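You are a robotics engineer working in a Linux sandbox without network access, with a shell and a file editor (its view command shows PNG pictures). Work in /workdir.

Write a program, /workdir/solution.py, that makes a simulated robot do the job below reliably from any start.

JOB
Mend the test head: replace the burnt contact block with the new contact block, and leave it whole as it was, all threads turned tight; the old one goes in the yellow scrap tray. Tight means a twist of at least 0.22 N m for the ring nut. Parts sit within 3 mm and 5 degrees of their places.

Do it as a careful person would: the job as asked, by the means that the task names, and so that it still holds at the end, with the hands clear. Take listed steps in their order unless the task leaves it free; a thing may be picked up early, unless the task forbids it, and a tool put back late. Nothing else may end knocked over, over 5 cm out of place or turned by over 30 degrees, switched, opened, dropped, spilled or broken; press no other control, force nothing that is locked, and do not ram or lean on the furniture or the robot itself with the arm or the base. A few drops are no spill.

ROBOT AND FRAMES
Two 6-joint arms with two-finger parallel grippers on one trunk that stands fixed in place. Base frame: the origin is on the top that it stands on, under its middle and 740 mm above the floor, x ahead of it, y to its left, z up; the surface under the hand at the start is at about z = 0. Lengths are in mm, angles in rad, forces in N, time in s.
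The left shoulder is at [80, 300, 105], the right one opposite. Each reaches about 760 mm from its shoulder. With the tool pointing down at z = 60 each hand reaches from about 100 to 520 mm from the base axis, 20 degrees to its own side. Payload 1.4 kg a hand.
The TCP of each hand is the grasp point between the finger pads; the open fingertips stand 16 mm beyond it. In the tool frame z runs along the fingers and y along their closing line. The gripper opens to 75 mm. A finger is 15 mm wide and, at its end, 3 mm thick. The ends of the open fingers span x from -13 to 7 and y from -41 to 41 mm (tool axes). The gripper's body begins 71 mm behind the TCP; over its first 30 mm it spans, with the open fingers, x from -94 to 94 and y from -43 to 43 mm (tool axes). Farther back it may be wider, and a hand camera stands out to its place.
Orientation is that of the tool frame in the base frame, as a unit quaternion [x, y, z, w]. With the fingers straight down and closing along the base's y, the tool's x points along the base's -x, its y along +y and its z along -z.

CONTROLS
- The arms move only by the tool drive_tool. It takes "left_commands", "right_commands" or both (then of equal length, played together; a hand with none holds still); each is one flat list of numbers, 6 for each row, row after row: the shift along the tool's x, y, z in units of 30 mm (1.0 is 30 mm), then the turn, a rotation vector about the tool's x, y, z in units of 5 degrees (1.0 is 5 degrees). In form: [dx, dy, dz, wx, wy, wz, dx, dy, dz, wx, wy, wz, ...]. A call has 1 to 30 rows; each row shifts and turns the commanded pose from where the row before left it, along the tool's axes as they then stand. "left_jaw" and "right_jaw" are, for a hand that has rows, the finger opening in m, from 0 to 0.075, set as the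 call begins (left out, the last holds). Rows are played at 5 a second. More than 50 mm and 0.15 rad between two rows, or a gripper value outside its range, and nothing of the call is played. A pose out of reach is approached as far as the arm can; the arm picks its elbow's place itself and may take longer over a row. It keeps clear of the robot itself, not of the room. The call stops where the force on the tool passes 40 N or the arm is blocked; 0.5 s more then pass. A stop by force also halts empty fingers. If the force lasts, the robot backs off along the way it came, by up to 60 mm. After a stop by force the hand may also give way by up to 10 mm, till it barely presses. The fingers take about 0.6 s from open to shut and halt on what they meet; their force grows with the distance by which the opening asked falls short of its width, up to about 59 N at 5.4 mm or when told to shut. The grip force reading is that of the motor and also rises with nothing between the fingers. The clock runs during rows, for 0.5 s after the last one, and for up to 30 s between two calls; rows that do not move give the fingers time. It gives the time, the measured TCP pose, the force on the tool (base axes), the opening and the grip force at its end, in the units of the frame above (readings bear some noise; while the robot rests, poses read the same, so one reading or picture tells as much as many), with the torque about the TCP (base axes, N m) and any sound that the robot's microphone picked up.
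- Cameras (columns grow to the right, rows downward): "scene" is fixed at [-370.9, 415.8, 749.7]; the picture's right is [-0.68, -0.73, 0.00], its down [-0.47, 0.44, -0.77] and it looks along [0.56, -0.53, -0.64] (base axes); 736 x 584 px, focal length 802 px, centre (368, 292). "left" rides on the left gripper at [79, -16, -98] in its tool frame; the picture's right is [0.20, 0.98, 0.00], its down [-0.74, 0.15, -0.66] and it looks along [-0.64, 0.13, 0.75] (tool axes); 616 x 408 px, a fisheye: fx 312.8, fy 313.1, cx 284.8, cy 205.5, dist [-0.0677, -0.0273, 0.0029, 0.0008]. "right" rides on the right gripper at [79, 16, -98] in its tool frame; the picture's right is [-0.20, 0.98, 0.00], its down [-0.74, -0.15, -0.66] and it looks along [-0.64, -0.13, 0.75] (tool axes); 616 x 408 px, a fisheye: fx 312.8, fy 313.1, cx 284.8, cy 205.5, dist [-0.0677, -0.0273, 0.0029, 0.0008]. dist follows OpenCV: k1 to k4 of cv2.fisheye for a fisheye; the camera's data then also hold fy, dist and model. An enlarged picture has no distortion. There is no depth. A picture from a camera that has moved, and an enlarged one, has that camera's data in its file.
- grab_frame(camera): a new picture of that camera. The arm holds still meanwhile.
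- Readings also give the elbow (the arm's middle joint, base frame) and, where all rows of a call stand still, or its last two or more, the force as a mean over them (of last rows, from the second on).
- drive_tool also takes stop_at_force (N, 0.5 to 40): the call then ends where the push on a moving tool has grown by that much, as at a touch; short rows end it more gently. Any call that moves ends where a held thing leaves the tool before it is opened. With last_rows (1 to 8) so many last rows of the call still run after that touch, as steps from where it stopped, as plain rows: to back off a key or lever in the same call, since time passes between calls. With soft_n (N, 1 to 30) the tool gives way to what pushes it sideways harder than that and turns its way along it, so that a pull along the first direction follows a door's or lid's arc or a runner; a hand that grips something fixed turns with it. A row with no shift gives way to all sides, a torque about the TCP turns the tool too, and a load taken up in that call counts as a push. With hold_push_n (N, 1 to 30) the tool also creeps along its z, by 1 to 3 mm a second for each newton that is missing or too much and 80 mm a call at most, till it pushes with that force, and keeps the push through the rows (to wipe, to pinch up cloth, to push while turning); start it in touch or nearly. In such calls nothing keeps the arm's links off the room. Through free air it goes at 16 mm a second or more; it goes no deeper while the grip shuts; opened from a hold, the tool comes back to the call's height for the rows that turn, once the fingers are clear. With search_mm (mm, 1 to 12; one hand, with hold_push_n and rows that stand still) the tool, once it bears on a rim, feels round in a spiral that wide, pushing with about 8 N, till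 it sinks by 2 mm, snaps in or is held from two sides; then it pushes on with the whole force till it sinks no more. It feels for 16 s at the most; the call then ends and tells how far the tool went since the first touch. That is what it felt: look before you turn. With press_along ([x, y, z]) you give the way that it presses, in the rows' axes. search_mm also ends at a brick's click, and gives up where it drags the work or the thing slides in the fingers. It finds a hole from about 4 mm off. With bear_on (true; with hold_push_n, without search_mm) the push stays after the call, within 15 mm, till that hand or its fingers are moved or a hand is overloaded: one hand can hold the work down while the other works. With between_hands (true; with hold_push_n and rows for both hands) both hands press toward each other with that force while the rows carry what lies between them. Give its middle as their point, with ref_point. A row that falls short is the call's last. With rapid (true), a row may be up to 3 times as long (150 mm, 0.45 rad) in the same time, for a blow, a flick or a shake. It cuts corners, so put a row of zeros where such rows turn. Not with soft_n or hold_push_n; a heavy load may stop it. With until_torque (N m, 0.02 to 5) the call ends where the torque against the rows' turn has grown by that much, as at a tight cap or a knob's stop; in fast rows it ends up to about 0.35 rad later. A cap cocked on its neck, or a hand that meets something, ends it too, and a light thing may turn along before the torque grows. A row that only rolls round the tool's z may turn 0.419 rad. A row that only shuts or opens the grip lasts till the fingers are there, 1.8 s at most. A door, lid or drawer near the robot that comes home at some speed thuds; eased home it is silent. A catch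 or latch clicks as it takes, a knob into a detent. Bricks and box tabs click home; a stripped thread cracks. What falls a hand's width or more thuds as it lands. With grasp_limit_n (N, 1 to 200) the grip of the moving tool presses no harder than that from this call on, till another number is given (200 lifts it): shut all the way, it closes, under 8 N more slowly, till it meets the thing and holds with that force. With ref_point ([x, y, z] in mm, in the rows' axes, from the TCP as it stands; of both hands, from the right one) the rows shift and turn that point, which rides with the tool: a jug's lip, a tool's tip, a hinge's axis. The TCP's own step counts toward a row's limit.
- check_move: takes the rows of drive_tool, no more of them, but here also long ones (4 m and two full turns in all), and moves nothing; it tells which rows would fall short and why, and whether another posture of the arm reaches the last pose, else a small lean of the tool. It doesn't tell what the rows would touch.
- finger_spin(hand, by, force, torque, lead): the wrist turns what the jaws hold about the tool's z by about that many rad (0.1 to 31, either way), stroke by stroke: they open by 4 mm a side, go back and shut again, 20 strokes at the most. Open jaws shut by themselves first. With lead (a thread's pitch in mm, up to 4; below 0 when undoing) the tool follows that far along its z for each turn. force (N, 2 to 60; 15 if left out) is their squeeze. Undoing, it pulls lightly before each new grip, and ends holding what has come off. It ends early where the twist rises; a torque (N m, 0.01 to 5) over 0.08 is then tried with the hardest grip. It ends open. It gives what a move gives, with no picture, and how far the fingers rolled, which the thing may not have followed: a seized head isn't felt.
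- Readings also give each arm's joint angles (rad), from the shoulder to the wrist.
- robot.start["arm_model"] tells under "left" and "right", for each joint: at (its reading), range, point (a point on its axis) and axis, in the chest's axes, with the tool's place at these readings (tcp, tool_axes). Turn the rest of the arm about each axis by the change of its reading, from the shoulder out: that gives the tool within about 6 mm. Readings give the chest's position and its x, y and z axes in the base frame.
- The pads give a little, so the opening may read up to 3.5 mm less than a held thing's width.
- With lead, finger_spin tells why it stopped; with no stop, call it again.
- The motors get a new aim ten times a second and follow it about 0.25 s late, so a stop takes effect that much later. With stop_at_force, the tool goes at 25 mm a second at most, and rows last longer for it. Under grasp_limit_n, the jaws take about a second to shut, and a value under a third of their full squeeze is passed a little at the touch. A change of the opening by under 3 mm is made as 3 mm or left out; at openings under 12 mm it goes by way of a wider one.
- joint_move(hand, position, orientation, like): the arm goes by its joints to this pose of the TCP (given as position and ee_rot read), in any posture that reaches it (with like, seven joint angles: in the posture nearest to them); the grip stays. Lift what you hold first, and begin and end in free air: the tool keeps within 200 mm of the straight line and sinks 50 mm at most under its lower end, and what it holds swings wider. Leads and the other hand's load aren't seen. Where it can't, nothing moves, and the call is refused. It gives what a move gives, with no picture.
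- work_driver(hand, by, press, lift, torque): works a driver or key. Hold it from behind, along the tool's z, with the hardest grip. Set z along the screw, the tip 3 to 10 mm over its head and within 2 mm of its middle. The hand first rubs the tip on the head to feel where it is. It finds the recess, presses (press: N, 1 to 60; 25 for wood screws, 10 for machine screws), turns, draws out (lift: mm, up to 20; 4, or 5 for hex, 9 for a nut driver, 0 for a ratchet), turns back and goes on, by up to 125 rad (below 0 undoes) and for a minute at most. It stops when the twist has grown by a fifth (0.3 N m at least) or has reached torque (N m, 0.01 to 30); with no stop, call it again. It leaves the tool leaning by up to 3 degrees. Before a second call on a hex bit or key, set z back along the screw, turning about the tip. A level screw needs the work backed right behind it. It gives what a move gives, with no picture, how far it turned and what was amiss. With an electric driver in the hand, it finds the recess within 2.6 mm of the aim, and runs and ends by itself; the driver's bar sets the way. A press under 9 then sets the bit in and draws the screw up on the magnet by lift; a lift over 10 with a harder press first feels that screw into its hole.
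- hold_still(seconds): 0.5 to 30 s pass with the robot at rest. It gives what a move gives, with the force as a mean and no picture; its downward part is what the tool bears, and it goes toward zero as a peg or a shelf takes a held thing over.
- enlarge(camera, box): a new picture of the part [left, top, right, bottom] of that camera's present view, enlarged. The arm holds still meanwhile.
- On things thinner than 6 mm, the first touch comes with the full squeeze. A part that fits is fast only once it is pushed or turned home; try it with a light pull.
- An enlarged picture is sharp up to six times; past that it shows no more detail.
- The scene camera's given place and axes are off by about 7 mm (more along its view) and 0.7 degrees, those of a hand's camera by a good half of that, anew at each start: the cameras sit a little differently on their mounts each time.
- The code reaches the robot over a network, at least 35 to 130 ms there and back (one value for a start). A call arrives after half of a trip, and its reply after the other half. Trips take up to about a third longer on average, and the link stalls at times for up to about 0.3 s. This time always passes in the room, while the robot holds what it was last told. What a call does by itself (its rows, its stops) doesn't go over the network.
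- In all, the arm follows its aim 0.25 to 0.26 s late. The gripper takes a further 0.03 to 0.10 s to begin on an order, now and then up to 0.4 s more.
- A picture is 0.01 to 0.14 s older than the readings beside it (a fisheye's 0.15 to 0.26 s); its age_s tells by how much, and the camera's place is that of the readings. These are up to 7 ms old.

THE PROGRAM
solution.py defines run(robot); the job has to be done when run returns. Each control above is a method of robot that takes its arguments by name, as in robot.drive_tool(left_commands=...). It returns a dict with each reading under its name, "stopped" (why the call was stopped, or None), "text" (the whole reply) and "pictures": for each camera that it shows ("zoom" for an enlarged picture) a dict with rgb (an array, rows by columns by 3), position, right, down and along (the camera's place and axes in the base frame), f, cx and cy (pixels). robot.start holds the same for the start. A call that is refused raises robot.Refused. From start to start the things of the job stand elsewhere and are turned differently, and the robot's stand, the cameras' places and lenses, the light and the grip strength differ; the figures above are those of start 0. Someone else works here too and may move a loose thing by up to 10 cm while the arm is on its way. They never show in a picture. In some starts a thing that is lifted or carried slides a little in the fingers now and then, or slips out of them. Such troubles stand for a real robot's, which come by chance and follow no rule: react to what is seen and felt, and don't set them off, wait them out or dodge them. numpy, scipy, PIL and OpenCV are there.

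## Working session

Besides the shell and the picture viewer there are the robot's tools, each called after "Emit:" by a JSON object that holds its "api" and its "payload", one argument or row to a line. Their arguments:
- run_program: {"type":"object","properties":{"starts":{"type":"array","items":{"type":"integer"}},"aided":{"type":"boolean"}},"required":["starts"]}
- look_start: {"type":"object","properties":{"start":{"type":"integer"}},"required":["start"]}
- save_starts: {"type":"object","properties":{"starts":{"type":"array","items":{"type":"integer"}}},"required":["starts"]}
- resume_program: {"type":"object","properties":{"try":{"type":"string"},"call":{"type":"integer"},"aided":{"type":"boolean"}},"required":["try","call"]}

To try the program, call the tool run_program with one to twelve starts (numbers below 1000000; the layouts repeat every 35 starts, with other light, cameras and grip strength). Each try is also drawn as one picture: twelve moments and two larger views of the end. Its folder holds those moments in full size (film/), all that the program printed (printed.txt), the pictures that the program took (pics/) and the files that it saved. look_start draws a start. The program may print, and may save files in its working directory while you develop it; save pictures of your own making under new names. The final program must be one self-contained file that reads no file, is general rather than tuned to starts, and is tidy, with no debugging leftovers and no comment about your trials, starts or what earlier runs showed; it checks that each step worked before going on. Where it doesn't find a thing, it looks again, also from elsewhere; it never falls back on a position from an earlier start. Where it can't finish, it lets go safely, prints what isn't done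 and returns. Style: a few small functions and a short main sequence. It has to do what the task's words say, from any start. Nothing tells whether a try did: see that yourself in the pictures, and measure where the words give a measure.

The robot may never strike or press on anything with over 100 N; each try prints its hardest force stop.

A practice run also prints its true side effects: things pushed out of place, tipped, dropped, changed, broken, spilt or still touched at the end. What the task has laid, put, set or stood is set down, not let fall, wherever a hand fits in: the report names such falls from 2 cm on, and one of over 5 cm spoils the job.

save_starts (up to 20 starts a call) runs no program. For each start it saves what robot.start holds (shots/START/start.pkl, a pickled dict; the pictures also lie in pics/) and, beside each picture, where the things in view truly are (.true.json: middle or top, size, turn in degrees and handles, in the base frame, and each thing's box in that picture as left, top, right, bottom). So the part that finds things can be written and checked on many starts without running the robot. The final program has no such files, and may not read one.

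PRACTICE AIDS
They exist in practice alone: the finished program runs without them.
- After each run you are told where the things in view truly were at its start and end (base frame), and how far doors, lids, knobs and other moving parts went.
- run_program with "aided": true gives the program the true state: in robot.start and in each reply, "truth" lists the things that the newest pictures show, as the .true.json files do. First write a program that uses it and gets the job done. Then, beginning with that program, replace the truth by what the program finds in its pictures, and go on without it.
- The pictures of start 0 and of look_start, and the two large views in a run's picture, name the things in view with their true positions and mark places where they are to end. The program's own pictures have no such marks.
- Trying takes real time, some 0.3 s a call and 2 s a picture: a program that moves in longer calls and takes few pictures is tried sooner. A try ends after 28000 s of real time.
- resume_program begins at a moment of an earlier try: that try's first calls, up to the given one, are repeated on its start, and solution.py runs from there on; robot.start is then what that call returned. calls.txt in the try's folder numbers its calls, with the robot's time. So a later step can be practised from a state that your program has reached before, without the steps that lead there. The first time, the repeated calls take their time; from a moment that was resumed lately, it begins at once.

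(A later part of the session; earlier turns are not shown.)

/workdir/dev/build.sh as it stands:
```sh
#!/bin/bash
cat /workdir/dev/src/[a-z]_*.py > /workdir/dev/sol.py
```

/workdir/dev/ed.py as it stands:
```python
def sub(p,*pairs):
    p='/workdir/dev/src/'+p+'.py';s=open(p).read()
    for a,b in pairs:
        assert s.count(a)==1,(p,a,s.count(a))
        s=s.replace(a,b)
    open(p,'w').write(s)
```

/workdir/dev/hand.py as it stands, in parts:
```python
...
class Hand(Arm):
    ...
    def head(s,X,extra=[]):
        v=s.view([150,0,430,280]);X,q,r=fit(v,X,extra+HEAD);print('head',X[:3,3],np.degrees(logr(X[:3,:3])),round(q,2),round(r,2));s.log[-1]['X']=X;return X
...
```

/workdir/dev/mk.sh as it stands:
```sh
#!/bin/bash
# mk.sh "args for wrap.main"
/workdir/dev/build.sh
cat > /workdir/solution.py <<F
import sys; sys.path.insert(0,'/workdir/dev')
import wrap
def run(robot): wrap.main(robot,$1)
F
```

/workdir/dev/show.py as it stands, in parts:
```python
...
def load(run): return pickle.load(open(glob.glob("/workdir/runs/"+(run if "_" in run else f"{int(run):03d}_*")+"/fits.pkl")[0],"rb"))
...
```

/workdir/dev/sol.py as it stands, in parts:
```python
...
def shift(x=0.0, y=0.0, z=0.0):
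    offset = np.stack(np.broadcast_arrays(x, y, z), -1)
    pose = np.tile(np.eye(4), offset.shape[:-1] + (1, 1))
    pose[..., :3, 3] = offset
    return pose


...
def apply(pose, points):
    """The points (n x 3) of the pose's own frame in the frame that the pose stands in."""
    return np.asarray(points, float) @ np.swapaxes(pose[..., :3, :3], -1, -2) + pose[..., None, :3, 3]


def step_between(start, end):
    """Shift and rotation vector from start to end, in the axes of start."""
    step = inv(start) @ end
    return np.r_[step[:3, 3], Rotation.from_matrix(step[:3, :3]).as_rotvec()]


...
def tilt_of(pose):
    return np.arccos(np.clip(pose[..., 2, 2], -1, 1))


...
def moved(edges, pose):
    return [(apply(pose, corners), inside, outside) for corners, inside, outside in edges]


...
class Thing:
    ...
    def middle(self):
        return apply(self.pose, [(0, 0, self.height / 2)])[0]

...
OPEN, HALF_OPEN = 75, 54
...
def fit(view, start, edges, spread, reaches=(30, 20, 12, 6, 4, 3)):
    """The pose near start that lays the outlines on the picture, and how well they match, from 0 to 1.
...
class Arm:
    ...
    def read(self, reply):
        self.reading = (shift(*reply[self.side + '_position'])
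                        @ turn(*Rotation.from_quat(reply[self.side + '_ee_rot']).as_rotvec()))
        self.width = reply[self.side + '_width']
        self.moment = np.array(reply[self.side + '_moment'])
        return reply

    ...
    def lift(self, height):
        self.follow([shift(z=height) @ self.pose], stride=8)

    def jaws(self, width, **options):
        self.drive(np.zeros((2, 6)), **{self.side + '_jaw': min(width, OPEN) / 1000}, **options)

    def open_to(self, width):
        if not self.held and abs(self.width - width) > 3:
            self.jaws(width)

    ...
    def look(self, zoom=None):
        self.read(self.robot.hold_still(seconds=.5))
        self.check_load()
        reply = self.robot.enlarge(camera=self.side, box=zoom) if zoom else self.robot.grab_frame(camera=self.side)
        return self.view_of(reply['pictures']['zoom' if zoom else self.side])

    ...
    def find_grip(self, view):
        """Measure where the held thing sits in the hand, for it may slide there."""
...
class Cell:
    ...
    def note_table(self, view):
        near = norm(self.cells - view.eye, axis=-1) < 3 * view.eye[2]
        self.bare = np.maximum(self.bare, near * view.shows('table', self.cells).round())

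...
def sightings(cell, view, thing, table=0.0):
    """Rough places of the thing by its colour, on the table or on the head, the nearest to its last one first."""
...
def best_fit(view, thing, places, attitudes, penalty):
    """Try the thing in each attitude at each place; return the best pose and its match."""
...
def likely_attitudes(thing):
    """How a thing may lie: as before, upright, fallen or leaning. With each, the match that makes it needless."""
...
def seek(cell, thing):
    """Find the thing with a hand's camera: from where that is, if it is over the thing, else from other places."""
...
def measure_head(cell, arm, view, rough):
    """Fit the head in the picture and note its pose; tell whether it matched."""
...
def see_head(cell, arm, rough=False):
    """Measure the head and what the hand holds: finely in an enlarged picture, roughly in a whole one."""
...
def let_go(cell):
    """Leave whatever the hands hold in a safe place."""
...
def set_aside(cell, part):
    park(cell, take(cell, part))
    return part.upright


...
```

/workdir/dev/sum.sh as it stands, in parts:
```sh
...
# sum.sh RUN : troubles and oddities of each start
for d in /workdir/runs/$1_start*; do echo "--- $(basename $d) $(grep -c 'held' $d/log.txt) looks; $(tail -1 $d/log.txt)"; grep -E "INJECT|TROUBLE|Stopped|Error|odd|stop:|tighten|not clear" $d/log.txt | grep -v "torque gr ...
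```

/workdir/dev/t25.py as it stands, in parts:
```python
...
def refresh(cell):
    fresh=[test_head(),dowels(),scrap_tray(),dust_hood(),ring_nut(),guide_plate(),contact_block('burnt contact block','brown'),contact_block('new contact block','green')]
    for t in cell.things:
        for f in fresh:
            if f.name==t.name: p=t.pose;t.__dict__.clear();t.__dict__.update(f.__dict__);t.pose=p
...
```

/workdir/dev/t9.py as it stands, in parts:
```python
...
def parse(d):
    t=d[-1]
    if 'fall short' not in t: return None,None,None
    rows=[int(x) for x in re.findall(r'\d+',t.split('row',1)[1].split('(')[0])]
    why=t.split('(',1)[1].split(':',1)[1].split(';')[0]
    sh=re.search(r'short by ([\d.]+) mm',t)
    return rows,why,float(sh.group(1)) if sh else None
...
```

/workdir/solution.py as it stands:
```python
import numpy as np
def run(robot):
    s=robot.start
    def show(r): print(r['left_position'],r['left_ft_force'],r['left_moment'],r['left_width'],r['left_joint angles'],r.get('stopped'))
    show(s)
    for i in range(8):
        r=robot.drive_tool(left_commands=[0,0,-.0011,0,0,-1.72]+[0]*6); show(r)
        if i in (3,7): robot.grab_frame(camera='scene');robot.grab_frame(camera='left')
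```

```bash
cd /workdir/dev; cat ed.py; cat > /tmp/e.py <<'F'
from ed import sub
sub('a_head',("from functools import partial\n","from functools import partial\nfrom itertools import islice\n"))
sub('d_cell',('''    def put_head(self, pose):
''','''    @property
    def loose(self):
        """The things that lie about, as far as their places are known."""
        others = [self.head, *self.on_head, *(arm.held for arm in self.arms)]
        return [thing for thing in self.things if thing.pose is not None and thing not in others]

    def put_head(self, pose):
'''))
sub('e_find',('''def spot(cell, arm, thing):
    """Look for a loose thing with the hand's camera and note how it lies; tell whether it was seen."""
    view = arm.look()
    if arm.held:
        arm.find_grip(view)
    if norm(thing.middle - cell.head.middle) < 130:
        measure_head(cell, arm, view, rough=True)
    cell.note_table(view)
    view.screens += [apply(other.pose, other.body) for other in (cell.hood, cell.nut)
                     if other is not thing and other is not arm.held
                     and norm(other.middle - view.eye) + 25 < norm(thing.middle - view.eye)]
    places = sightings(cell, view, thing, arm.table)[:4]
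    pose, match = None, 0.0
    for attitudes, enough in likely_attitudes(thing):
        if places and match < enough:
            other, other_match = best_fit(view, thing, places, attitudes, partial(unlikeliness, cell, arm, thing))
            if other_match > match + .05:
                pose, match = other, other_match
    if match > .5:
        thing.pose = pose
    return match > .5
''','''def recognise(cell, arm, view, thing, places, kinds, least_match):
    """Try so many kinds of attitudes at the rough places and note how the thing lies; tell whether it matched."""
    pose, match = None, 0.0
    for attitudes, enough in islice(likely_attitudes(thing), kinds):
        if places and match < enough:
            other, other_match = best_fit(view, thing, places, attitudes, partial(unlikeliness, cell, arm, thing))
            if other_match > match + .05:
                pose, match = other, other_match
    if match > least_match:
        thing.pose = pose
    return match > least_match


def note_surroundings(cell, arm, view):
    """Note the bare table in the picture, and the new place of any loose thing that has been moved."""
    cell.note_table(view)
    for thing in cell.loose:
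        for place in sightings(cell, view, thing, arm.table)[:1]:
            if 35 < norm(place[:2] - thing.middle[:2]) < 130:
                recognise(cell, arm, view, thing, [place], 2, .65)


def sits(cell, view, part, least_match):
    """Whether the picture shows the part on its seat."""
    seat = cell.head.pose @ shift(z=part.seat)
    edges = [edge for edge in part.edges if edge[1] != 'hole']
    seen, match = fit(view, seat, edges, (3, 3, 6, .05, .05, 1e-4 if part.width else .05))
    error = step_between(seat, seen)
    return match > least_match and norm(error[:2]) < 4 and -4 < error[2] < 2 and norm(error[3:]) < .08


def spot(cell, arm, thing):
    """Look for a loose thing with the hand's camera and note how it lies; tell whether it was seen."""
    view = arm.look()
    if arm.held:
        arm.find_grip(view)
    near_head = norm(thing.middle - cell.head.middle) < 130
    if near_head and measure_head(cell, arm, view, rough=True) and thing.seat and sits(cell, view, thing, .5):
        thing.pose = cell.head.pose @ shift(z=thing.seat)
        return True
    note_surroundings(cell, arm, view)
    view.screens += [apply(other.pose, other.body) for other in (cell.hood, cell.nut)
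                     if other is not thing and other is not arm.held
                     and norm(other.middle - view.eye) + 25 < norm(thing.middle - view.eye)]
    return recognise(cell, arm, view, thing, sightings(cell, view, thing, arm.table)[:4], 4, .5)
'''),
('''        if measure_head(cell, arm, view, whole):
            return view
''','''        if measure_head(cell, arm, view, whole):
            if whole:
                note_surroundings(cell, arm, view)
            return view
'''))
sub('f_steps',('''    view = see_head(cell, arm)
    edges = [edge for edge in part.edges if edge[1] != 'hole']
    seen, match = fit(view, part.pose, edges, (3, 3, 6, .05, .05, 1e-4 if part.width else .05))
    error = step_between(part.pose, seen)
    if match < .35 or norm(error[:2]) > 4 or not -4 < error[2] < 2 or norm(error[3:]) > .08:
''','''    if not sits(cell, see_head(cell, arm), part, .35):
'''),
("goal = shift(z=2) @ goal","goal = shift(z=3) @ goal"),
('''    arm.jaws(OPEN)
    for yaw in np.linspace''','''    arm.open_to(OPEN)
    for yaw in np.linspace'''),
('''            idle.append(arm.moment[2])
''','''            idle.append(arm.moment[2])
            arm.jaws(OPEN)
            arm.lift(10)        # the push has left the arm's aim deeper than the hand
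'''),
('''def persist(cell, step, part):''','''def make_way(cell, part):
    """Set aside the parts that lie so near to this one that they may keep the hand from it."""
    def is_near(other):
        return norm(other.middle[:2] - part.middle[:2]) < 75

    for other in cell.loose:
        if other not in (part, cell.tray, cell.old_block) and is_near(other):
            seek(cell, other)
            if is_near(other):
                set_aside(cell, other)


def persist(cell, step, part):'''),
('''                let_go(cell)
            if part not in cell.stack:
''','''                let_go(cell)
            if attempt % 4 == 3:
                make_way(cell, part)
            if part not in cell.stack:
'''),
('''    return [('find the parts', partial(survey, cell))] + [(f'{verb} the {part.name}', partial(persist, cell, step, part))
                                                          for verb, step, part in plan]
''','''    named = [(f'{verb} the {part.name}', partial(persist, cell, step, part)) for verb, step, part in plan]
    return [('find the parts', partial(survey, cell)), *named]
'''))
F
PYTHONPATH=. python3 /tmp/e.py; ./build.sh; cat t30.py; cat t25.py | head -30
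```

```text
def sub(p,*pairs):
    p='/workdir/dev/src/'+p+'.py';s=open(p).read()
    for a,b in pairs:
        assert s.count(a)==1,(p,a,s.count(a))
        s=s.replace(a,b)
    open(p,'w').write(s)
from t25 import *
def test2(run,cp,ids,name,sides,xy):
    PICS,FITS=load(run);ims=[]
    for i,side in zip(ids,sides):
        cell,_=pickle.load(open(f'../runs/{run}/cp{cp}.pkl','rb'));refresh(cell);t=getattr(cell,name);a=cell.arms[side]
        t.pose=shift(*xy);v=view(PICS[i]);fs=[f for f in FITS if f['id']==i];v.screens=fs[0]['screens'][:4] if fs else [];a.look=lambda:v
        a.reading=v.pose@shift(0,0,120);a.lean=np.zeros(2)
        t0=time.time();r=spot(cell,a,t);m=fit(v,t.pose,t.edges,[1e-3]*6,(3,))[1];rel=inv(cell.head.pose)@t.pose
        print(run,i,r,cell.head.pose[:3,3],apply(rel,[(0,0,6)])[0],f'tilt {np.degrees(tilt_of(t.pose)):.0f} low {t.lowest(rel):.0f} m{m:.2f} {time.time()-t0:.1f}s')
        im=np.clip(v.image*1.15,0,255).astype(np.uint8);draw(v,t.pose,t.edges,im);ims.append(im[:280,100:450])
    return ims
if __name__=='__main__':
    sheet(test2('038_start26',5,[33,46,47,48,50,51],'new_block',[1,1,1,1,0,0],(167,66)),3,420)
"""offline spot on a stored picture: t25.py RUN cp picid thing side x y"""
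from show import *
import time
np.set_printoptions(precision=1,suppress=True)
def refresh(cell):
    fresh=[test_head(),dowels(),scrap_tray(),dust_hood(),ring_nut(),guide_plate(),contact_block('burnt contact block','brown'),contact_block('new contact block','green')]
    for t in cell.things:
        for f in fresh:
            if f.name==t.name: p=t.pose;t.__dict__.clear();t.__dict__.update(f.__dict__);t.pose=p
def test(run,cp,ids,name,side,xy):
    PICS,FITS=load(run);ims=[]
    for i in ids:
        cell,_=pickle.load(open(f'../runs/{run}/cp{cp}.pkl','rb'));refresh(cell);t=getattr(cell,name);a=cell.arms[side]
        if t in cell.stack: cell.stack.remove(t)
        t.pose=shift(*xy);v=view(PICS[i]);v.screens=[f for f in FITS if f['id']==i][0]['screens'][:4];a.look=lambda:v
        t0=time.time();r=spot(cell,a,t);m=fit(v,t.pose,t.edges,[1e-3]*6,(3,))[1]
        print(run,i,r,t.pose[:3,3],f'tilt {np.degrees(tilt_of(t.pose)):.0f} low {t.lowest(t.pose):.0f} m{m:.2f} {time.time()-t0:.1f}s')
        im=np.clip(v.image*1.15,0,255).astype(np.uint8);draw(v,t.pose,t.edges,im);ims.append(im)
    return ims
if __name__=='__main__':
    ims=test('034_start14',1,[10,11,12,13,14],'hood',0,(265,183))+test('034_start31',1,[10,11],'hood',0,(333,368))+test('034_start26',3,[14,16],'plate',0,(265,366))
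    sheet(ims,3,420)
```

```bash
cd /workdir/dev; cat > t31.py <<'F'
from t25 import *
import sol
def test3(run,cp,ids,name,side,xy,unstack=True,watch=()):
    PICS,FITS=load(run)
    for i in ids:
        cell,_=pickle.load(open(f'../runs/{run}/cp{cp}.pkl','rb'));refresh(cell);t=getattr(cell,name);a=cell.arms[side]
        if t in cell.stack: cell.stack.remove(t)
        t.pose=shift(*xy);v=view(PICS[i]);fs=[f for f in FITS if f['id']==i];v.screens=fs[0]['screens'][:4] if fs else [];a.look=lambda:v
        a.reading=v.pose@shift(0,0,120);a.lean=np.zeros(2)
        before={o.name:o.pose[:3,3].copy() for o in cell.loose}
        t0=time.time();r=spot(cell,a,t);rel=inv(cell.head.pose)@t.pose
        print(run,i,r,rel[:3,3],f'tilt {np.degrees(tilt_of(t.pose)):.0f} {time.time()-t0:.1f}s',[(o.name,before[o.name],o.pose[:3,3]) for o in cell.loose if o is not t and (before[o.name]!=o.pose[:3,3]).any()])
if __name__=='__main__':
    test3('039_start21',4,[19,20,21,22,23,24,25,26,27,30,31],'old_block',1,(176,-200))
    test3('039_start9',5,[19,20,21],'new_block',0,(240,300))
F
python3 t31.py
```

```text
039_start21 19 True [ 0.  0. 44.] tilt 0 0.1s []
039_start21 20 True [-0.  0. 44.] tilt 0 0.1s []
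039_start21 21 True [-0.  0. 44.] tilt 0 0.1s []
039_start21 22 True [ 0.  0. 44.] tilt 0 0.1s []
039_start21 23 True [ 0.  0. 44.] tilt 0 0.1s []
039_start21 24 True [-0.  0. 44.] tilt 0 0.1s []
039_start21 25 True [ 0. -0. 44.] tilt 0 0.1s []
039_start21 26 True [-0.  0. 44.] tilt 0 0.1s []
039_start21 27 True [-0.  0. 44.] tilt 0 0.1s []
039_start21 30 True [-0.  0. 44.] tilt 0 0.1s []
039_start21 31 True [ 0.  0. 44.] tilt 0 0.1s []
039_start9 19 True [ 41.7 197.   -3.5] tilt 1 1.0s [('guide plate', array([260.2, 238.8,   0.4]), array([292. , 310.1,  -1.3]))]
039_start9 20 True [ 44.7 202.7  -2.8] tilt 0 0.2s [('guide plate', array([260.2, 238.8,   0.4]), array([295. , 315.5,  -0.4]))]
039_start9 21 True [ 71.  128.4  -4.3] tilt 2 0.2s [('guide plate', array([260.2, 238.8,   0.4]), array([298. , 318.7,  -0.8]))]
```

```bash
cd /workdir/dev; python3 t30.py | cut -c1-120; awk 'length>120{print FILENAME": "FNR": "length}' src/*.py; ./mk.sh "verb=1,inject=(.04,.04,1),seed=2"
```

```text
038_start26 33 True [169.3  66.1   5.7] [-0.  0. 50.] tilt 0 low 44 m0.79 0.1s
038_start26 46 True [167.3  66.3   4.9] [-27.2 -34.2  49.5] tilt 90 low 32 m0.69 37.4s
038_start26 47 True [164.   68.9   3.9] [-27.2 -32.2  48.6] tilt 90 low 32 m0.75 34.6s
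038_start26 48 False [165.6  63.4   3. ] [1.6 2.4 3. ] tilt 0 low -3 m0.00 0.2s
038_start26 50 True [179.3  44.   -2. ] [-22.8 -39.9  54.4] tilt 61 low 35 m0.77 19.5s
038_start26 51 True [187.3  47.    6.4] [-23.9 -35.5  45.5] tilt 85 low 27 m0.62 28.6s
```

Emit:
{"api": "run_program", "payload": {
  "starts": [21,9,16,1,4,6,10,13,18,24,27,30]
}}

```text
start 21: the program ran to its end; ended at 631 s after 460 calls; force stops 0; side effects: none; picture: runs/041_start21/film.png
truly, at the start (base frame, mm): new contact block middle [98.0, -59.0, 10.0], turned 179.0 degrees; dust hood middle [175.0, -200.0, 66.0], turned -90.0 degrees; yellow scrap tray top [147.0, -487.0, 4.0], turned -78.0 degrees; leaflet middle [466.0, -146.0, 133.0], turned -85.0 degrees; yellow scrap tray middle [147.0, -487.0, 11.0], turned -78.0 degrees; antistatic pad middle [155.0, 20.0, 4.0], turned -90.0 degrees; nest plate middle [455.0, -640.0, 9.0], turned -95.0 degrees
truly, at the end (base frame, mm): dust hood middle [175.0, -200.0, 66.0], turned -91.0 degrees; burnt contact block middle [146.0, -486.0, 14.0], turned 136.0 degrees; yellow scrap tray top [147.0, -487.0, 4.0], turned -78.0 degrees; yellow scrap tray middle [147.0, -487.0, 11.0], turned -78.0 degrees; nest plate middle [455.0, -640.0, 9.0], turned -95.0 degrees; leaflet middle [466.0, -146.0, 133.0], turned -85.0 degrees; antistatic pad middle [155.0, 19.0, 4.0], turned -90.0 degrees
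The test head is mended.

start 9: the program ran to its end; ended at 560 s after 425 calls; force stops 0; side effects: none; picture: runs/041_start9/film.png
truly, at the start (base frame, mm): new contact block middle [239.0, 312.0, 10.0], turned -120.0 degrees; dust hood middle [175.0, 100.0, 66.0], turned -90.0 degrees; yellow scrap tray top [151.0, -96.0, 4.0], turned -92.0 degrees; nest plate middle [455.0, -340.0, 9.0], turned -95.0 degrees; antistatic pad middle [155.0, 320.0, 4.0], turned -90.0 degrees; leaflet middle [440.0, 98.0, 133.0], turned -94.0 degrees; yellow scrap tray middle [151.0, -96.0, 11.0], turned -92.0 degrees
truly, at the end (base frame, mm): dust hood middle [177.0, 100.0, 66.0], turned -90.0 degrees; ring nut middle [175.0, 100.0, 53.0], turned -35.0 degrees; burnt contact block middle [154.0, -95.0, 14.0], turned -154.0 degrees; yellow scrap tray top [151.0, -96.0, 4.0], turned -92.0 degrees; antistatic pad middle [155.0, 320.0, 4.0], turned -90.0 degrees; nest plate middle [455.0, -340.0, 9.0], turned -95.0 degrees; yellow scrap tray middle [151.0, -96.0, 11.0], turned -92.0 degrees; leaflet middle [440.0, 98.0, 133.0], turned -94.0 degrees
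The test head is mended.

start 16: the program ran to its end; ended at 669 s after 480 calls; force stops 0; side effects: none; picture: runs/041_start16/film.png
truly, at the start (base frame, mm): new contact block middle [12.0, 100.0, 10.0], turned 53.0 degrees; dust hood middle [175.0, -100.0, 66.0], turned -90.0 degrees; yellow scrap tray top [256.0, -282.0, 4.0], turned -128.0 degrees; yellow scrap tray middle [256.0, -282.0, 11.0], turned -128.0 degrees; leaflet middle [455.0, -138.0, 133.0], turned -93.0 degrees; nest plate middle [455.0, -540.0, 9.0], turned -95.0 degrees; antistatic pad middle [155.0, 120.0, 4.0], turned -90.0 degrees
truly, at the end (base frame, mm): guide plate middle [175.0, -100.0, 62.0], turned -90.0 degrees; dust hood middle [175.0, -102.0, 66.0], turned -90.0 degrees; ring nut middle [175.0, -100.0, 53.0], turned -149.0 degrees; burnt contact block middle [274.0, -240.0, 20.0], turned 89.0 degrees; yellow scrap tray top [256.0, -282.0, 4.0], turned -128.0 degrees; yellow scrap tray middle [256.0, -282.0, 11.0], turned -128.0 degrees; nest plate middle [455.0, -540.0, 9.0], turned -95.0 degrees; leaflet middle [455.0, -138.0, 133.0], turned -93.0 degrees; antistatic pad middle [155.0, 120.0, 4.0], turned -90.0 degrees
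The test head is mended.

start 1: the program ran to its end; ended at 471 s after 356 calls; force stops 0; side effects: none; picture: runs/041_start1/film.png
truly, at the start (base frame, mm): new contact block middle [22.0, 117.0, 10.0], turned -91.0 degrees; dust hood middle [175.0, 50.0, 66.0], turned -90.0 degrees; yellow scrap tray top [106.0, -156.0, 4.0], turned -104.0 degrees; nest plate middle [455.0, -390.0, 9.0], turned -95.0 degrees; antistatic pad middle [155.0, 270.0, 4.0], turned -90.0 degrees; leaflet middle [471.0, -22.0, 133.0], turned -79.0 degrees; yellow scrap tray middle [106.0, -156.0, 11.0], turned -104.0 degrees
truly, at the end (base frame, mm): dust hood middle [175.0, 50.0, 66.0], turned -91.0 degrees; ring nut middle [175.0, 50.0, 53.0], turned -86.0 degrees; burnt contact block middle [106.0, -159.0, 14.0], turned -46.0 degrees; yellow scrap tray top [106.0, -156.0, 4.0], turned -104.0 degrees; antistatic pad middle [155.0, 270.0, 4.0], turned -90.0 degrees; nest plate middle [455.0, -390.0, 9.0], turned -95.0 degrees; yellow scrap tray middle [106.0, -156.0, 11.0], turned -104.0 degrees
The test head is mended.

start 4: the program ran to its end; ended at 849 s after 520 calls; force stops 0; side effects: none; picture: runs/041_start4/film.png
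truly, at the start (base frame, mm): new contact block middle [58.0, 115.0, 10.0], turned -30.0 degrees; dust hood middle [175.0, 200.0, 66.0], turned -90.0 degrees; yellow scrap tray top [218.0, -66.0, 4.0], turned -69.0 degrees; nest plate middle [455.0, -240.0, 9.0], turned -95.0 degrees; leaflet middle [430.0, 196.0, 133.0], turned -87.0 degrees; antistatic pad middle [155.0, 420.0, 4.0], turned -90.0 degrees; yellow scrap tray middle [218.0, -66.0, 11.0], turned -69.0 degrees
truly, at the end (base frame, mm): dust hood middle [175.0, 201.0, 66.0], turned -94.0 degrees; ring nut middle [175.0, 200.0, 53.0], turned -45.0 degrees; burnt contact block middle [223.0, -61.0, 14.0], turned -44.0 degrees; yellow scrap tray top [218.0, -66.0, 4.0], turned -69.0 degrees; antistatic pad middle [152.0, 420.0, 4.0], turned -91.0 degrees; leaflet middle [430.0, 196.0, 133.0], turned -87.0 degrees; nest plate middle [455.0, -240.0, 9.0], turned -95.0 degrees; yellow scrap tray middle [218.0, -66.0, 11.0], turned -69.0 degrees
The test head is mended.

start 6: the program ran to its end; ended at 632 s after 403 calls; force stops 0; side effects: none; picture: runs/041_start6/film.png
truly, at the start (base frame, mm): new contact block middle [229.0, 99.0, 10.0], turned 91.0 degrees; dust hood middle [175.0, -50.0, 66.0], turned -90.0 degrees; yellow scrap tray top [341.0, -276.0, 4.0], turned -87.0 degrees; yellow scrap tray middle [341.0, -276.0, 11.0], turned -87.0 degrees; nest plate middle [455.0, -490.0, 9.0], turned -95.0 degrees; antistatic pad middle [155.0, 170.0, 4.0], turned -90.0 degrees; leaflet middle [411.0, 48.0, 133.0], turned -105.0 degrees
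truly, at the end (base frame, mm): new contact block middle [175.0, -50.0, 54.0], turned -90.0 degrees; guide plate middle [175.0, -50.0, 62.0], turned -90.0 degrees; dust hood middle [175.0, -51.0, 66.0], turned -90.0 degrees; ring nut middle [175.0, -50.0, 53.0], turned -57.0 degrees; burnt contact block middle [349.0, -263.0, 14.0], turned -119.0 degrees; yellow scrap tray top [341.0, -276.0, 4.0], turned -87.0 degrees; yellow scrap tray middle [341.0, -276.0, 11.0], turned -87.0 degrees; nest plate middle [455.0, -490.0, 9.0], turned -95.0 degrees; antistatic pad middle [155.0, 170.0, 4.0], turned -90.0 degrees; leaflet middle [411.0, 48.0, 133.0], turned -105.0 degrees
The test head is mended.

start 10: the program ran to its end; ended at 676 s after 477 calls; force stops 0; side effects: none; picture: runs/041_start10/film.png
truly, at the start (base frame, mm): new contact block middle [310.0, 104.0, 10.0], turned 108.0 degrees; dust hood middle [175.0, 100.0, 66.0], turned -90.0 degrees; yellow scrap tray top [157.0, -92.0, 4.0], turned -104.0 degrees; nest plate middle [455.0, -340.0, 9.0], turned -95.0 degrees; antistatic pad middle [155.0, 320.0, 4.0], turned -90.0 degrees; leaflet middle [500.0, 23.0, 133.0], turned -105.0 degrees; yellow scrap tray middle [157.0, -92.0, 11.0], turned -104.0 degrees
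truly, at the end (base frame, mm): dust hood middle [175.0, 102.0, 66.0], turned -86.0 degrees; ring nut middle [175.0, 100.0, 53.0], turned -55.0 degrees; burnt contact block middle [160.0, -100.0, 14.0], turned -74.0 degrees; yellow scrap tray top [159.0, -97.0, 4.0], turned -104.0 degrees; antistatic pad middle [155.0, 320.0, 4.0], turned -90.0 degrees; nest plate middle [455.0, -340.0, 9.0], turned -95.0 degrees; yellow scrap tray middle [159.0, -97.0, 11.0], turned -104.0 degrees
The test head is mended.

start 13: the program ran to its end; ended at 717 s after 520 calls; force stops 0; side effects: none; picture: runs/041_start13/film.png
truly, at the start (base frame, mm): new contact block middle [292.0, 0.0, 10.0], turned 90.0 degrees; dust hood middle [175.0, 0.0, 66.0], turned -90.0 degrees; yellow scrap tray top [253.0, -268.0, 4.0], turned -90.0 degrees; yellow scrap tray middle [253.0, -268.0, 11.0], turned -90.0 degrees; nest plate middle [455.0, -440.0, 9.0], turned -95.0 degrees; antistatic pad middle [155.0, 220.0, 4.0], turned -90.0 degrees; leaflet middle [460.0, -2.0, 133.0], turned -87.0 degrees
truly, at the end (base frame, mm): dust hood middle [175.0, 0.0, 66.0], turned 24.0 degrees; burnt contact block middle [253.0, -269.0, 14.0], turned 150.0 degrees; yellow scrap tray top [253.0, -269.0, 4.0], turned -90.0 degrees; yellow scrap tray middle [253.0, -269.0, 11.0], turned -90.0 degrees; nest plate middle [455.0, -440.0, 9.0], turned -95.0 degrees; antistatic pad middle [155.0, 221.0, 4.0], turned -90.0 degrees
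The test head is mended.

start 18: the program ran to its end; ended at 617 s after 448 calls; force stops 0; side effects: none; picture: runs/041_start18/film.png
truly, at the start (base frame, mm): new contact block middle [293.0, 277.0, 10.0], turned -3.0 degrees; dust hood middle [175.0, 100.0, 66.0], turned -90.0 degrees; yellow scrap tray top [142.0, -119.0, 4.0], turned -93.0 degrees; nest plate middle [455.0, -340.0, 9.0], turned -95.0 degrees; antistatic pad middle [155.0, 320.0, 4.0], turned -90.0 degrees; leaflet middle [490.0, -5.0, 133.0], turned -78.0 degrees; yellow scrap tray middle [142.0, -119.0, 11.0], turned -93.0 degrees
truly, at the end (base frame, mm): dust hood middle [175.0, 102.0, 66.0], turned -90.0 degrees; ring nut middle [175.0, 100.0, 53.0], turned -72.0 degrees; burnt contact block middle [143.0, -118.0, 14.0], turned 0.0 degrees; yellow scrap tray top [142.0, -119.0, 4.0], turned -93.0 degrees; antistatic pad middle [155.0, 320.0, 4.0], turned -90.0 degrees; nest plate middle [455.0, -340.0, 9.0], turned -95.0 degrees; yellow scrap tray middle [142.0, -119.0, 11.0], turned -93.0 degrees
The test head is mended.

start 24: the program ran to its end; ended at 621 s after 457 calls; force stops 0; side effects: none; picture: runs/041_start24/film.png
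truly, at the start (base frame, mm): new contact block middle [34.0, -78.0, 10.0], turned -150.0 degrees; dust hood middle [175.0, -200.0, 66.0], turned -90.0 degrees; yellow scrap tray top [189.0, -502.0, 4.0], turned -71.0 degrees; leaflet middle [470.0, -276.0, 133.0], turned -72.0 degrees; yellow scrap tray middle [189.0, -502.0, 11.0], turned -71.0 degrees; antistatic pad middle [155.0, 20.0, 4.0], turned -90.0 degrees; nest plate middle [455.0, -640.0, 9.0], turned -95.0 degrees
truly, at the end (base frame, mm): dust hood middle [176.0, -201.0, 66.0], turned -87.0 degrees; burnt contact block middle [185.0, -501.0, 14.0], turned -101.0 degrees; yellow scrap tray top [189.0, -502.0, 4.0], turned -71.0 degrees; yellow scrap tray middle [189.0, -502.0, 11.0], turned -71.0 degrees; leaflet middle [470.0, -276.0, 133.0], turned -72.0 degrees; nest plate middle [455.0, -640.0, 9.0], turned -95.0 degrees; antistatic pad middle [155.0, 20.0, 4.0], turned -90.0 degrees
The test head is mended.

start 27: the program ran to its end; ended at 679 s after 484 calls; force stops 0; side effects: none; picture: runs/041_start27/film.png
truly, at the start (base frame, mm): new contact block middle [97.0, 133.0, 10.0], turned 121.0 degrees; dust hood middle [175.0, 0.0, 66.0], turned -90.0 degrees; yellow scrap tray top [177.0, -191.0, 4.0], turned -75.0 degrees; yellow scrap tray middle [177.0, -191.0, 11.0], turned -75.0 degrees; nest plate middle [455.0, -440.0, 9.0], turned -95.0 degrees; leaflet middle [482.0, -117.0, 133.0], turned -103.0 degrees; antistatic pad middle [155.0, 220.0, 4.0], turned -90.0 degrees
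truly, at the end (base frame, mm): new contact block middle [175.0, 0.0, 54.0], turned -90.0 degrees; dust hood middle [174.0, -1.0, 66.0], turned -90.0 degrees; ring nut middle [175.0, 0.0, 53.0], turned -71.0 degrees; burnt contact block middle [172.0, -194.0, 14.0], turned -78.0 degrees; yellow scrap tray top [177.0, -191.0, 4.0], turned -75.0 degrees; nest plate middle [455.0, -440.0, 9.0], turned -95.0 degrees; antistatic pad middle [155.0, 220.0, 4.0], turned -90.0 degrees; yellow scrap tray middle [177.0, -191.0, 11.0], turned -75.0 degrees; leaflet middle [482.0, -117.0, 133.0], turned -103.0 degrees
The test head is mended.

start 30: the program ran to its end; ended at 547 s after 375 calls; force stops 0; side effects: none; picture: runs/041_start30/film.png
truly, at the start (base frame, mm): new contact block middle [51.0, 135.0, 10.0], turned -173.0 degrees; dust hood middle [175.0, -50.0, 66.0], turned -90.0 degrees; yellow scrap tray top [286.0, -248.0, 4.0], turned -54.0 degrees; yellow scrap tray middle [286.0, -248.0, 11.0], turned -54.0 degrees; antistatic pad middle [155.0, 170.0, 4.0], turned -90.0 degrees; leaflet middle [377.0, 78.0, 133.0], turned -100.0 degrees; nest plate middle [455.0, -490.0, 9.0], turned -95.0 degrees
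truly, at the end (base frame, mm): new contact block middle [175.0, -50.0, 54.0], turned -90.0 degrees; guide plate middle [175.0, -50.0, 62.0], turned -90.0 degrees; dust hood middle [174.0, -50.0, 66.0], turned -87.0 degrees; ring nut middle [175.0, -50.0, 53.0], turned -107.0 degrees; burnt contact block middle [283.0, -250.0, 14.0], turned -112.0 degrees; yellow scrap tray top [286.0, -248.0, 4.0], turned -54.0 degrees; yellow scrap tray middle [286.0, -248.0, 11.0], turned -54.0 degrees; nest plate middle [455.0, -490.0, 9.0], turned -95.0 degrees; antistatic pad middle [155.0, 170.0, 4.0], turned -90.0 degrees; leaflet middle [377.0, 78.0, 133.0], turned -100.0 degrees
The test head is mended.
```

```bash
cd /workdir/dev; cp -r src src_v6; for d in ../runs/041_start*; do echo "--- $(basename $d) $(tail -1 $d/log.txt | cut -d']' -f2)"; grep -E "INJECT|TROUBLE|Stopped|Error|odd|stop:|tighten False|not clear" $d/log.txt | grep -v "torque grew" | sed 's/   odd drive_tool//; s/approached as far as the arm can//' | awk '{ if ($0 ~ /has left the fingers/ && prev ~ /INJECT/) {} else print; prev=$0 }' | cut -c1-110 | head -14; done
```

```text
--- 041_start1  end real 776s cpu 26s
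[145 187] INJECT burnt contact block [  44.4 -144.3   53.1] y-3.4 t0.5
--- 041_start10  end real 1019s cpu 58s
[144 197] INJECT burnt contact block [ -46.4 -103.1   58.2] y-38.7 t0.4
[163 230] TROUBLE the fingers did not get down beside the burnt contact block [44.5, 75.1]
[177 249] TROUBLE the fingers did not get down beside the burnt contact block [54.4, 75.1]
[192 264] TROUBLE the fingers did not get down beside the burnt contact block [54.4, 75.1]
[207 281] TROUBLE the fingers did not get down beside the burnt contact block [54.4, 75.1]
[286 392] INJECT new contact block [140.5   1.4   5.2] y-161.4 t2.1
[329 452] INJECT guide plate [36.9 89.2 54.3] y29.8 t1.2
--- 041_start13  end real 1065s cpu 52s
[95 123] INJECT ring nut [31.6 77.9 83.2] y38.2 t0.7
[195 266] INJECT burnt contact block [  89.9 -270.6   -3.4] y58.6 t1.2
[196 270] TROUBLE nothing was felt under the burnt contact block [54.0, 32.9]
[256 345] INJECT new contact block [149.9  40.4  13.1] y-175.7 t0.5
[456 623] INJECT dust hood [ 1.5  2.  88. ] y-0.2 t1.0
--- 041_start16  end real 1036s cpu 54s
[151 206] INJECT burnt contact block [  99.5 -186.1   43.8] y8.9 t2.7
[223 320] INJECT guide plate [ 1.2  2.1 79.3] y0.5 t0.7
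[285 400] INJECT ring nut [-1.5 -3.2 74.7] y-165.4 t0.4
--- 041_start18  end real 939s cpu 51s
[112 144] INJECT guide plate [50.8 63.8 71.2] y26.6 t0.3
[198 255] INJECT new contact block [47.8 67.6 68. ] y27.4 t0.5
[275 359] TROUBLE the fingers did not close on the guide plate [67.7, 74.9]
[335 446] INJECT ring nut [63.8 68.6 70.7] y52.5 t0.6
--- 041_start21  end real 1019s cpu 86s
[66 76]  {'right hand out of reach, ': "row 2 (row 2: the arm would meet the robot's body; short by 4.0 mm and
[67 76]  {'right hand out of reach, ': "row 1 (row 1: the arm would meet the robot's body; short by 3.0 mm and
[74 88]  {'right hand out of reach, ': "row 1 (row 1: the arm would meet the robot's body; short by 5.0 mm and
[76 90]  {'right hand out of reach, ': "row 1 (row 1: the arm would meet the robot's body; short by 3.0 mm and
[82 102]  {'right hand out of reach, ': "row 2 (row 2: the arm would meet the robot's body; short by 5.0 mm an
[83 103]  {'right hand out of reach, ': "row 1 (row 1: the arm would meet the robot's body; short by 7.0 mm an
[84 103]  {'right hand out of reach, ': "row 1 (row 1: the arm would meet the robot's body; short by 6.0 mm an
[115 147] INJECT guide plate [ 105.9 -286.7   39.4] y-123.6 t0.9
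[155 195] INJECT burnt contact block [-1.5 -0.7 64.1] y0.1 t0.9
[216 276] INJECT new contact block [-2.9 -6.6 81.7] y-0.2 t1.2
[342 458] INJECT ring nut [-0.6 -7.2 84. ] y-0.0 t0.4
[380 518]  {'right hand out of reach, ': "row 1 (row 1: the arm would meet the robot's body; short by 3.0 mm a
[386 530]  {'right hand out of reach, ': "row 1 (row 1: the arm would meet the robot's body; short by 4.0 mm a
--- 041_start24  end real 1009s cpu 66s
[33 31] INJECT dust hood [-1.6 -2.1 50.9] y-0.1 t0.6
[92 113] INJECT ring nut [  7.3 134.8  43.8] y135.7 t0.2
[192 246] INJECT new contact block [106.1  23.1  52.8] y-122.3 t1.0
[276 367] INJECT guide plate [-154.8 -330.3   22.1] y179.3 t1.6
[338 444] INJECT ring nut [-0.6  0.5 69.5] y0.1 t0.3
--- 041_start27  end real 1033s cpu 50s
[107 145] INJECT guide plate [-0.2 -0.9 73.6] y-0.0 t0.9
[192 263] INJECT new contact block [15.6 85.2 67.9] y27.6 t1.0
[285 386] INJECT ring nut [66.7 -9.2 78.9] y-12.9 t0.5
[447 634] INJECT dust hood [ 0.1  0.1 65.9] y-0.1 t0.2
--- 041_start30  end real 871s cpu 29s
[34 37] INJECT dust hood [-0.4 -1.2 51.6] y0.1 t0.5
[103 138] INJECT ring nut [  62.8 -200.1   59.8] y-64.9 t0.6
--- 041_start4  end real 1294s cpu 164s
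[94 127] INJECT ring nut [ 85.5 200.5  43.2] y91.3 t0.4
[156 210] INJECT burnt contact block [ 35.4 -83.9  57.5] y-51.8 t0.1
[176 282] TROUBLE the burnt contact block is no longer there [54.4, 54.0]
[186 316] TROUBLE the burnt contact block is no longer there [54.4, 54.0]
[351 608]    stop: stopped in row 10 (left hand): the held thing left the tool; the commanded pose is now the 
[351 608] TROUBLE the guide plate has left the fingers [4.4, 54.0]
[427 713]  {'left hand out of reach, ': "row 12 (row 12: the arm would meet the robot's body; short by 0.0 mm 
[435 725]  {'left hand out of reach, ': "row 12 (row 12: the arm would meet the robot's body; short by 0.0 mm 
[448 752]  {'left hand out of reach, ': "row 12 (row 12: the arm would meet the robot's body; short by 0.0 mm 
[455 764]  {'left hand out of reach, ': "row 12 (row 12: the arm would meet the robot's body; short by 0.0 mm 
[462 775]  {'left hand out of reach, ': "row 12 (row 12: the arm would meet the robot's body; short by 0.0 mm 
--- 041_start6  end real 1013s cpu 41s
[157 237] INJECT burnt contact block [ 163.3 -217.1   34.4] y-27.8 t1.3
[189 282] INJECT new contact block [-0.5 -3.  75. ] y-0.2 t0.4
--- 041_start9  end real 923s cpu 37s
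[180 232] INJECT new contact block [-0.2 -0.3 58.8] y-0.1 t0.0
[267 332] INJECT guide plate [ 67.1 116.   42.5] y-9.1 t0.4
```

```bash
cd /workdir/dev; ./build.sh; python3 - <<'F'
import ast,re,collections
s=open('sol.py').read();t=ast.parse(s)
uses=collections.Counter(n.id for n in ast.walk(t) if isinstance(n,ast.Name) and isinstance(n.ctx,ast.Load))
attrs=collections.Counter(n.attr for n in ast.walk(t) if isinstance(n,ast.Attribute) and isinstance(n.ctx,ast.Load))
for n in ast.walk(t):
    if isinstance(n,(ast.FunctionDef,ast.ClassDef)) and not uses[n.name] and not attrs[n.name] and n.name not in('run','__init__'): print('unused def',n.name)
    if isinstance(n,ast.Attribute) and isinstance(n.ctx,ast.Store) and not attrs[n.attr]: print('unused attr',n.attr)
    if isinstance(n,(ast.Import,ast.ImportFrom)):
        for a in n.names:
            if not uses[a.asname or a.name]: print('unused import',a.name)
    if isinstance(n,ast.FunctionDef):
        loads={m.id for m in ast.walk(n) if isinstance(m,ast.Name) and isinstance(m.ctx,ast.Load)}
        for v in {m.id for m in ast.walk(n) if isinstance(m,ast.Name) and isinstance(m.ctx,ast.Store)}|{a.arg for a in n.args.args}:
            if v not in loads and v not in('_','self'): print('unused local',n.name,v)
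        if n.end_lineno-n.lineno>27: print('long',n.name,n.end_lineno-n.lineno)
for n in t.body:
    if isinstance(n,ast.Assign):
        for m in ast.walk(n):
            if isinstance(m,ast.Name) and isinstance(m.ctx,ast.Store) and not uses[m.id]: print('unused const',m.id)
print(len(s.splitlines()),max(map(len,s.splitlines())),re.findall(r'\bopen\(|truth|pickle|TODO|debug',s))
F
cp sol.py ../solution.py; md5sum ../solution.py
```

```text
long route 29
1632 120 []
dbf4597739a19fc9acdf335ad58e4487  ../solution.py
```

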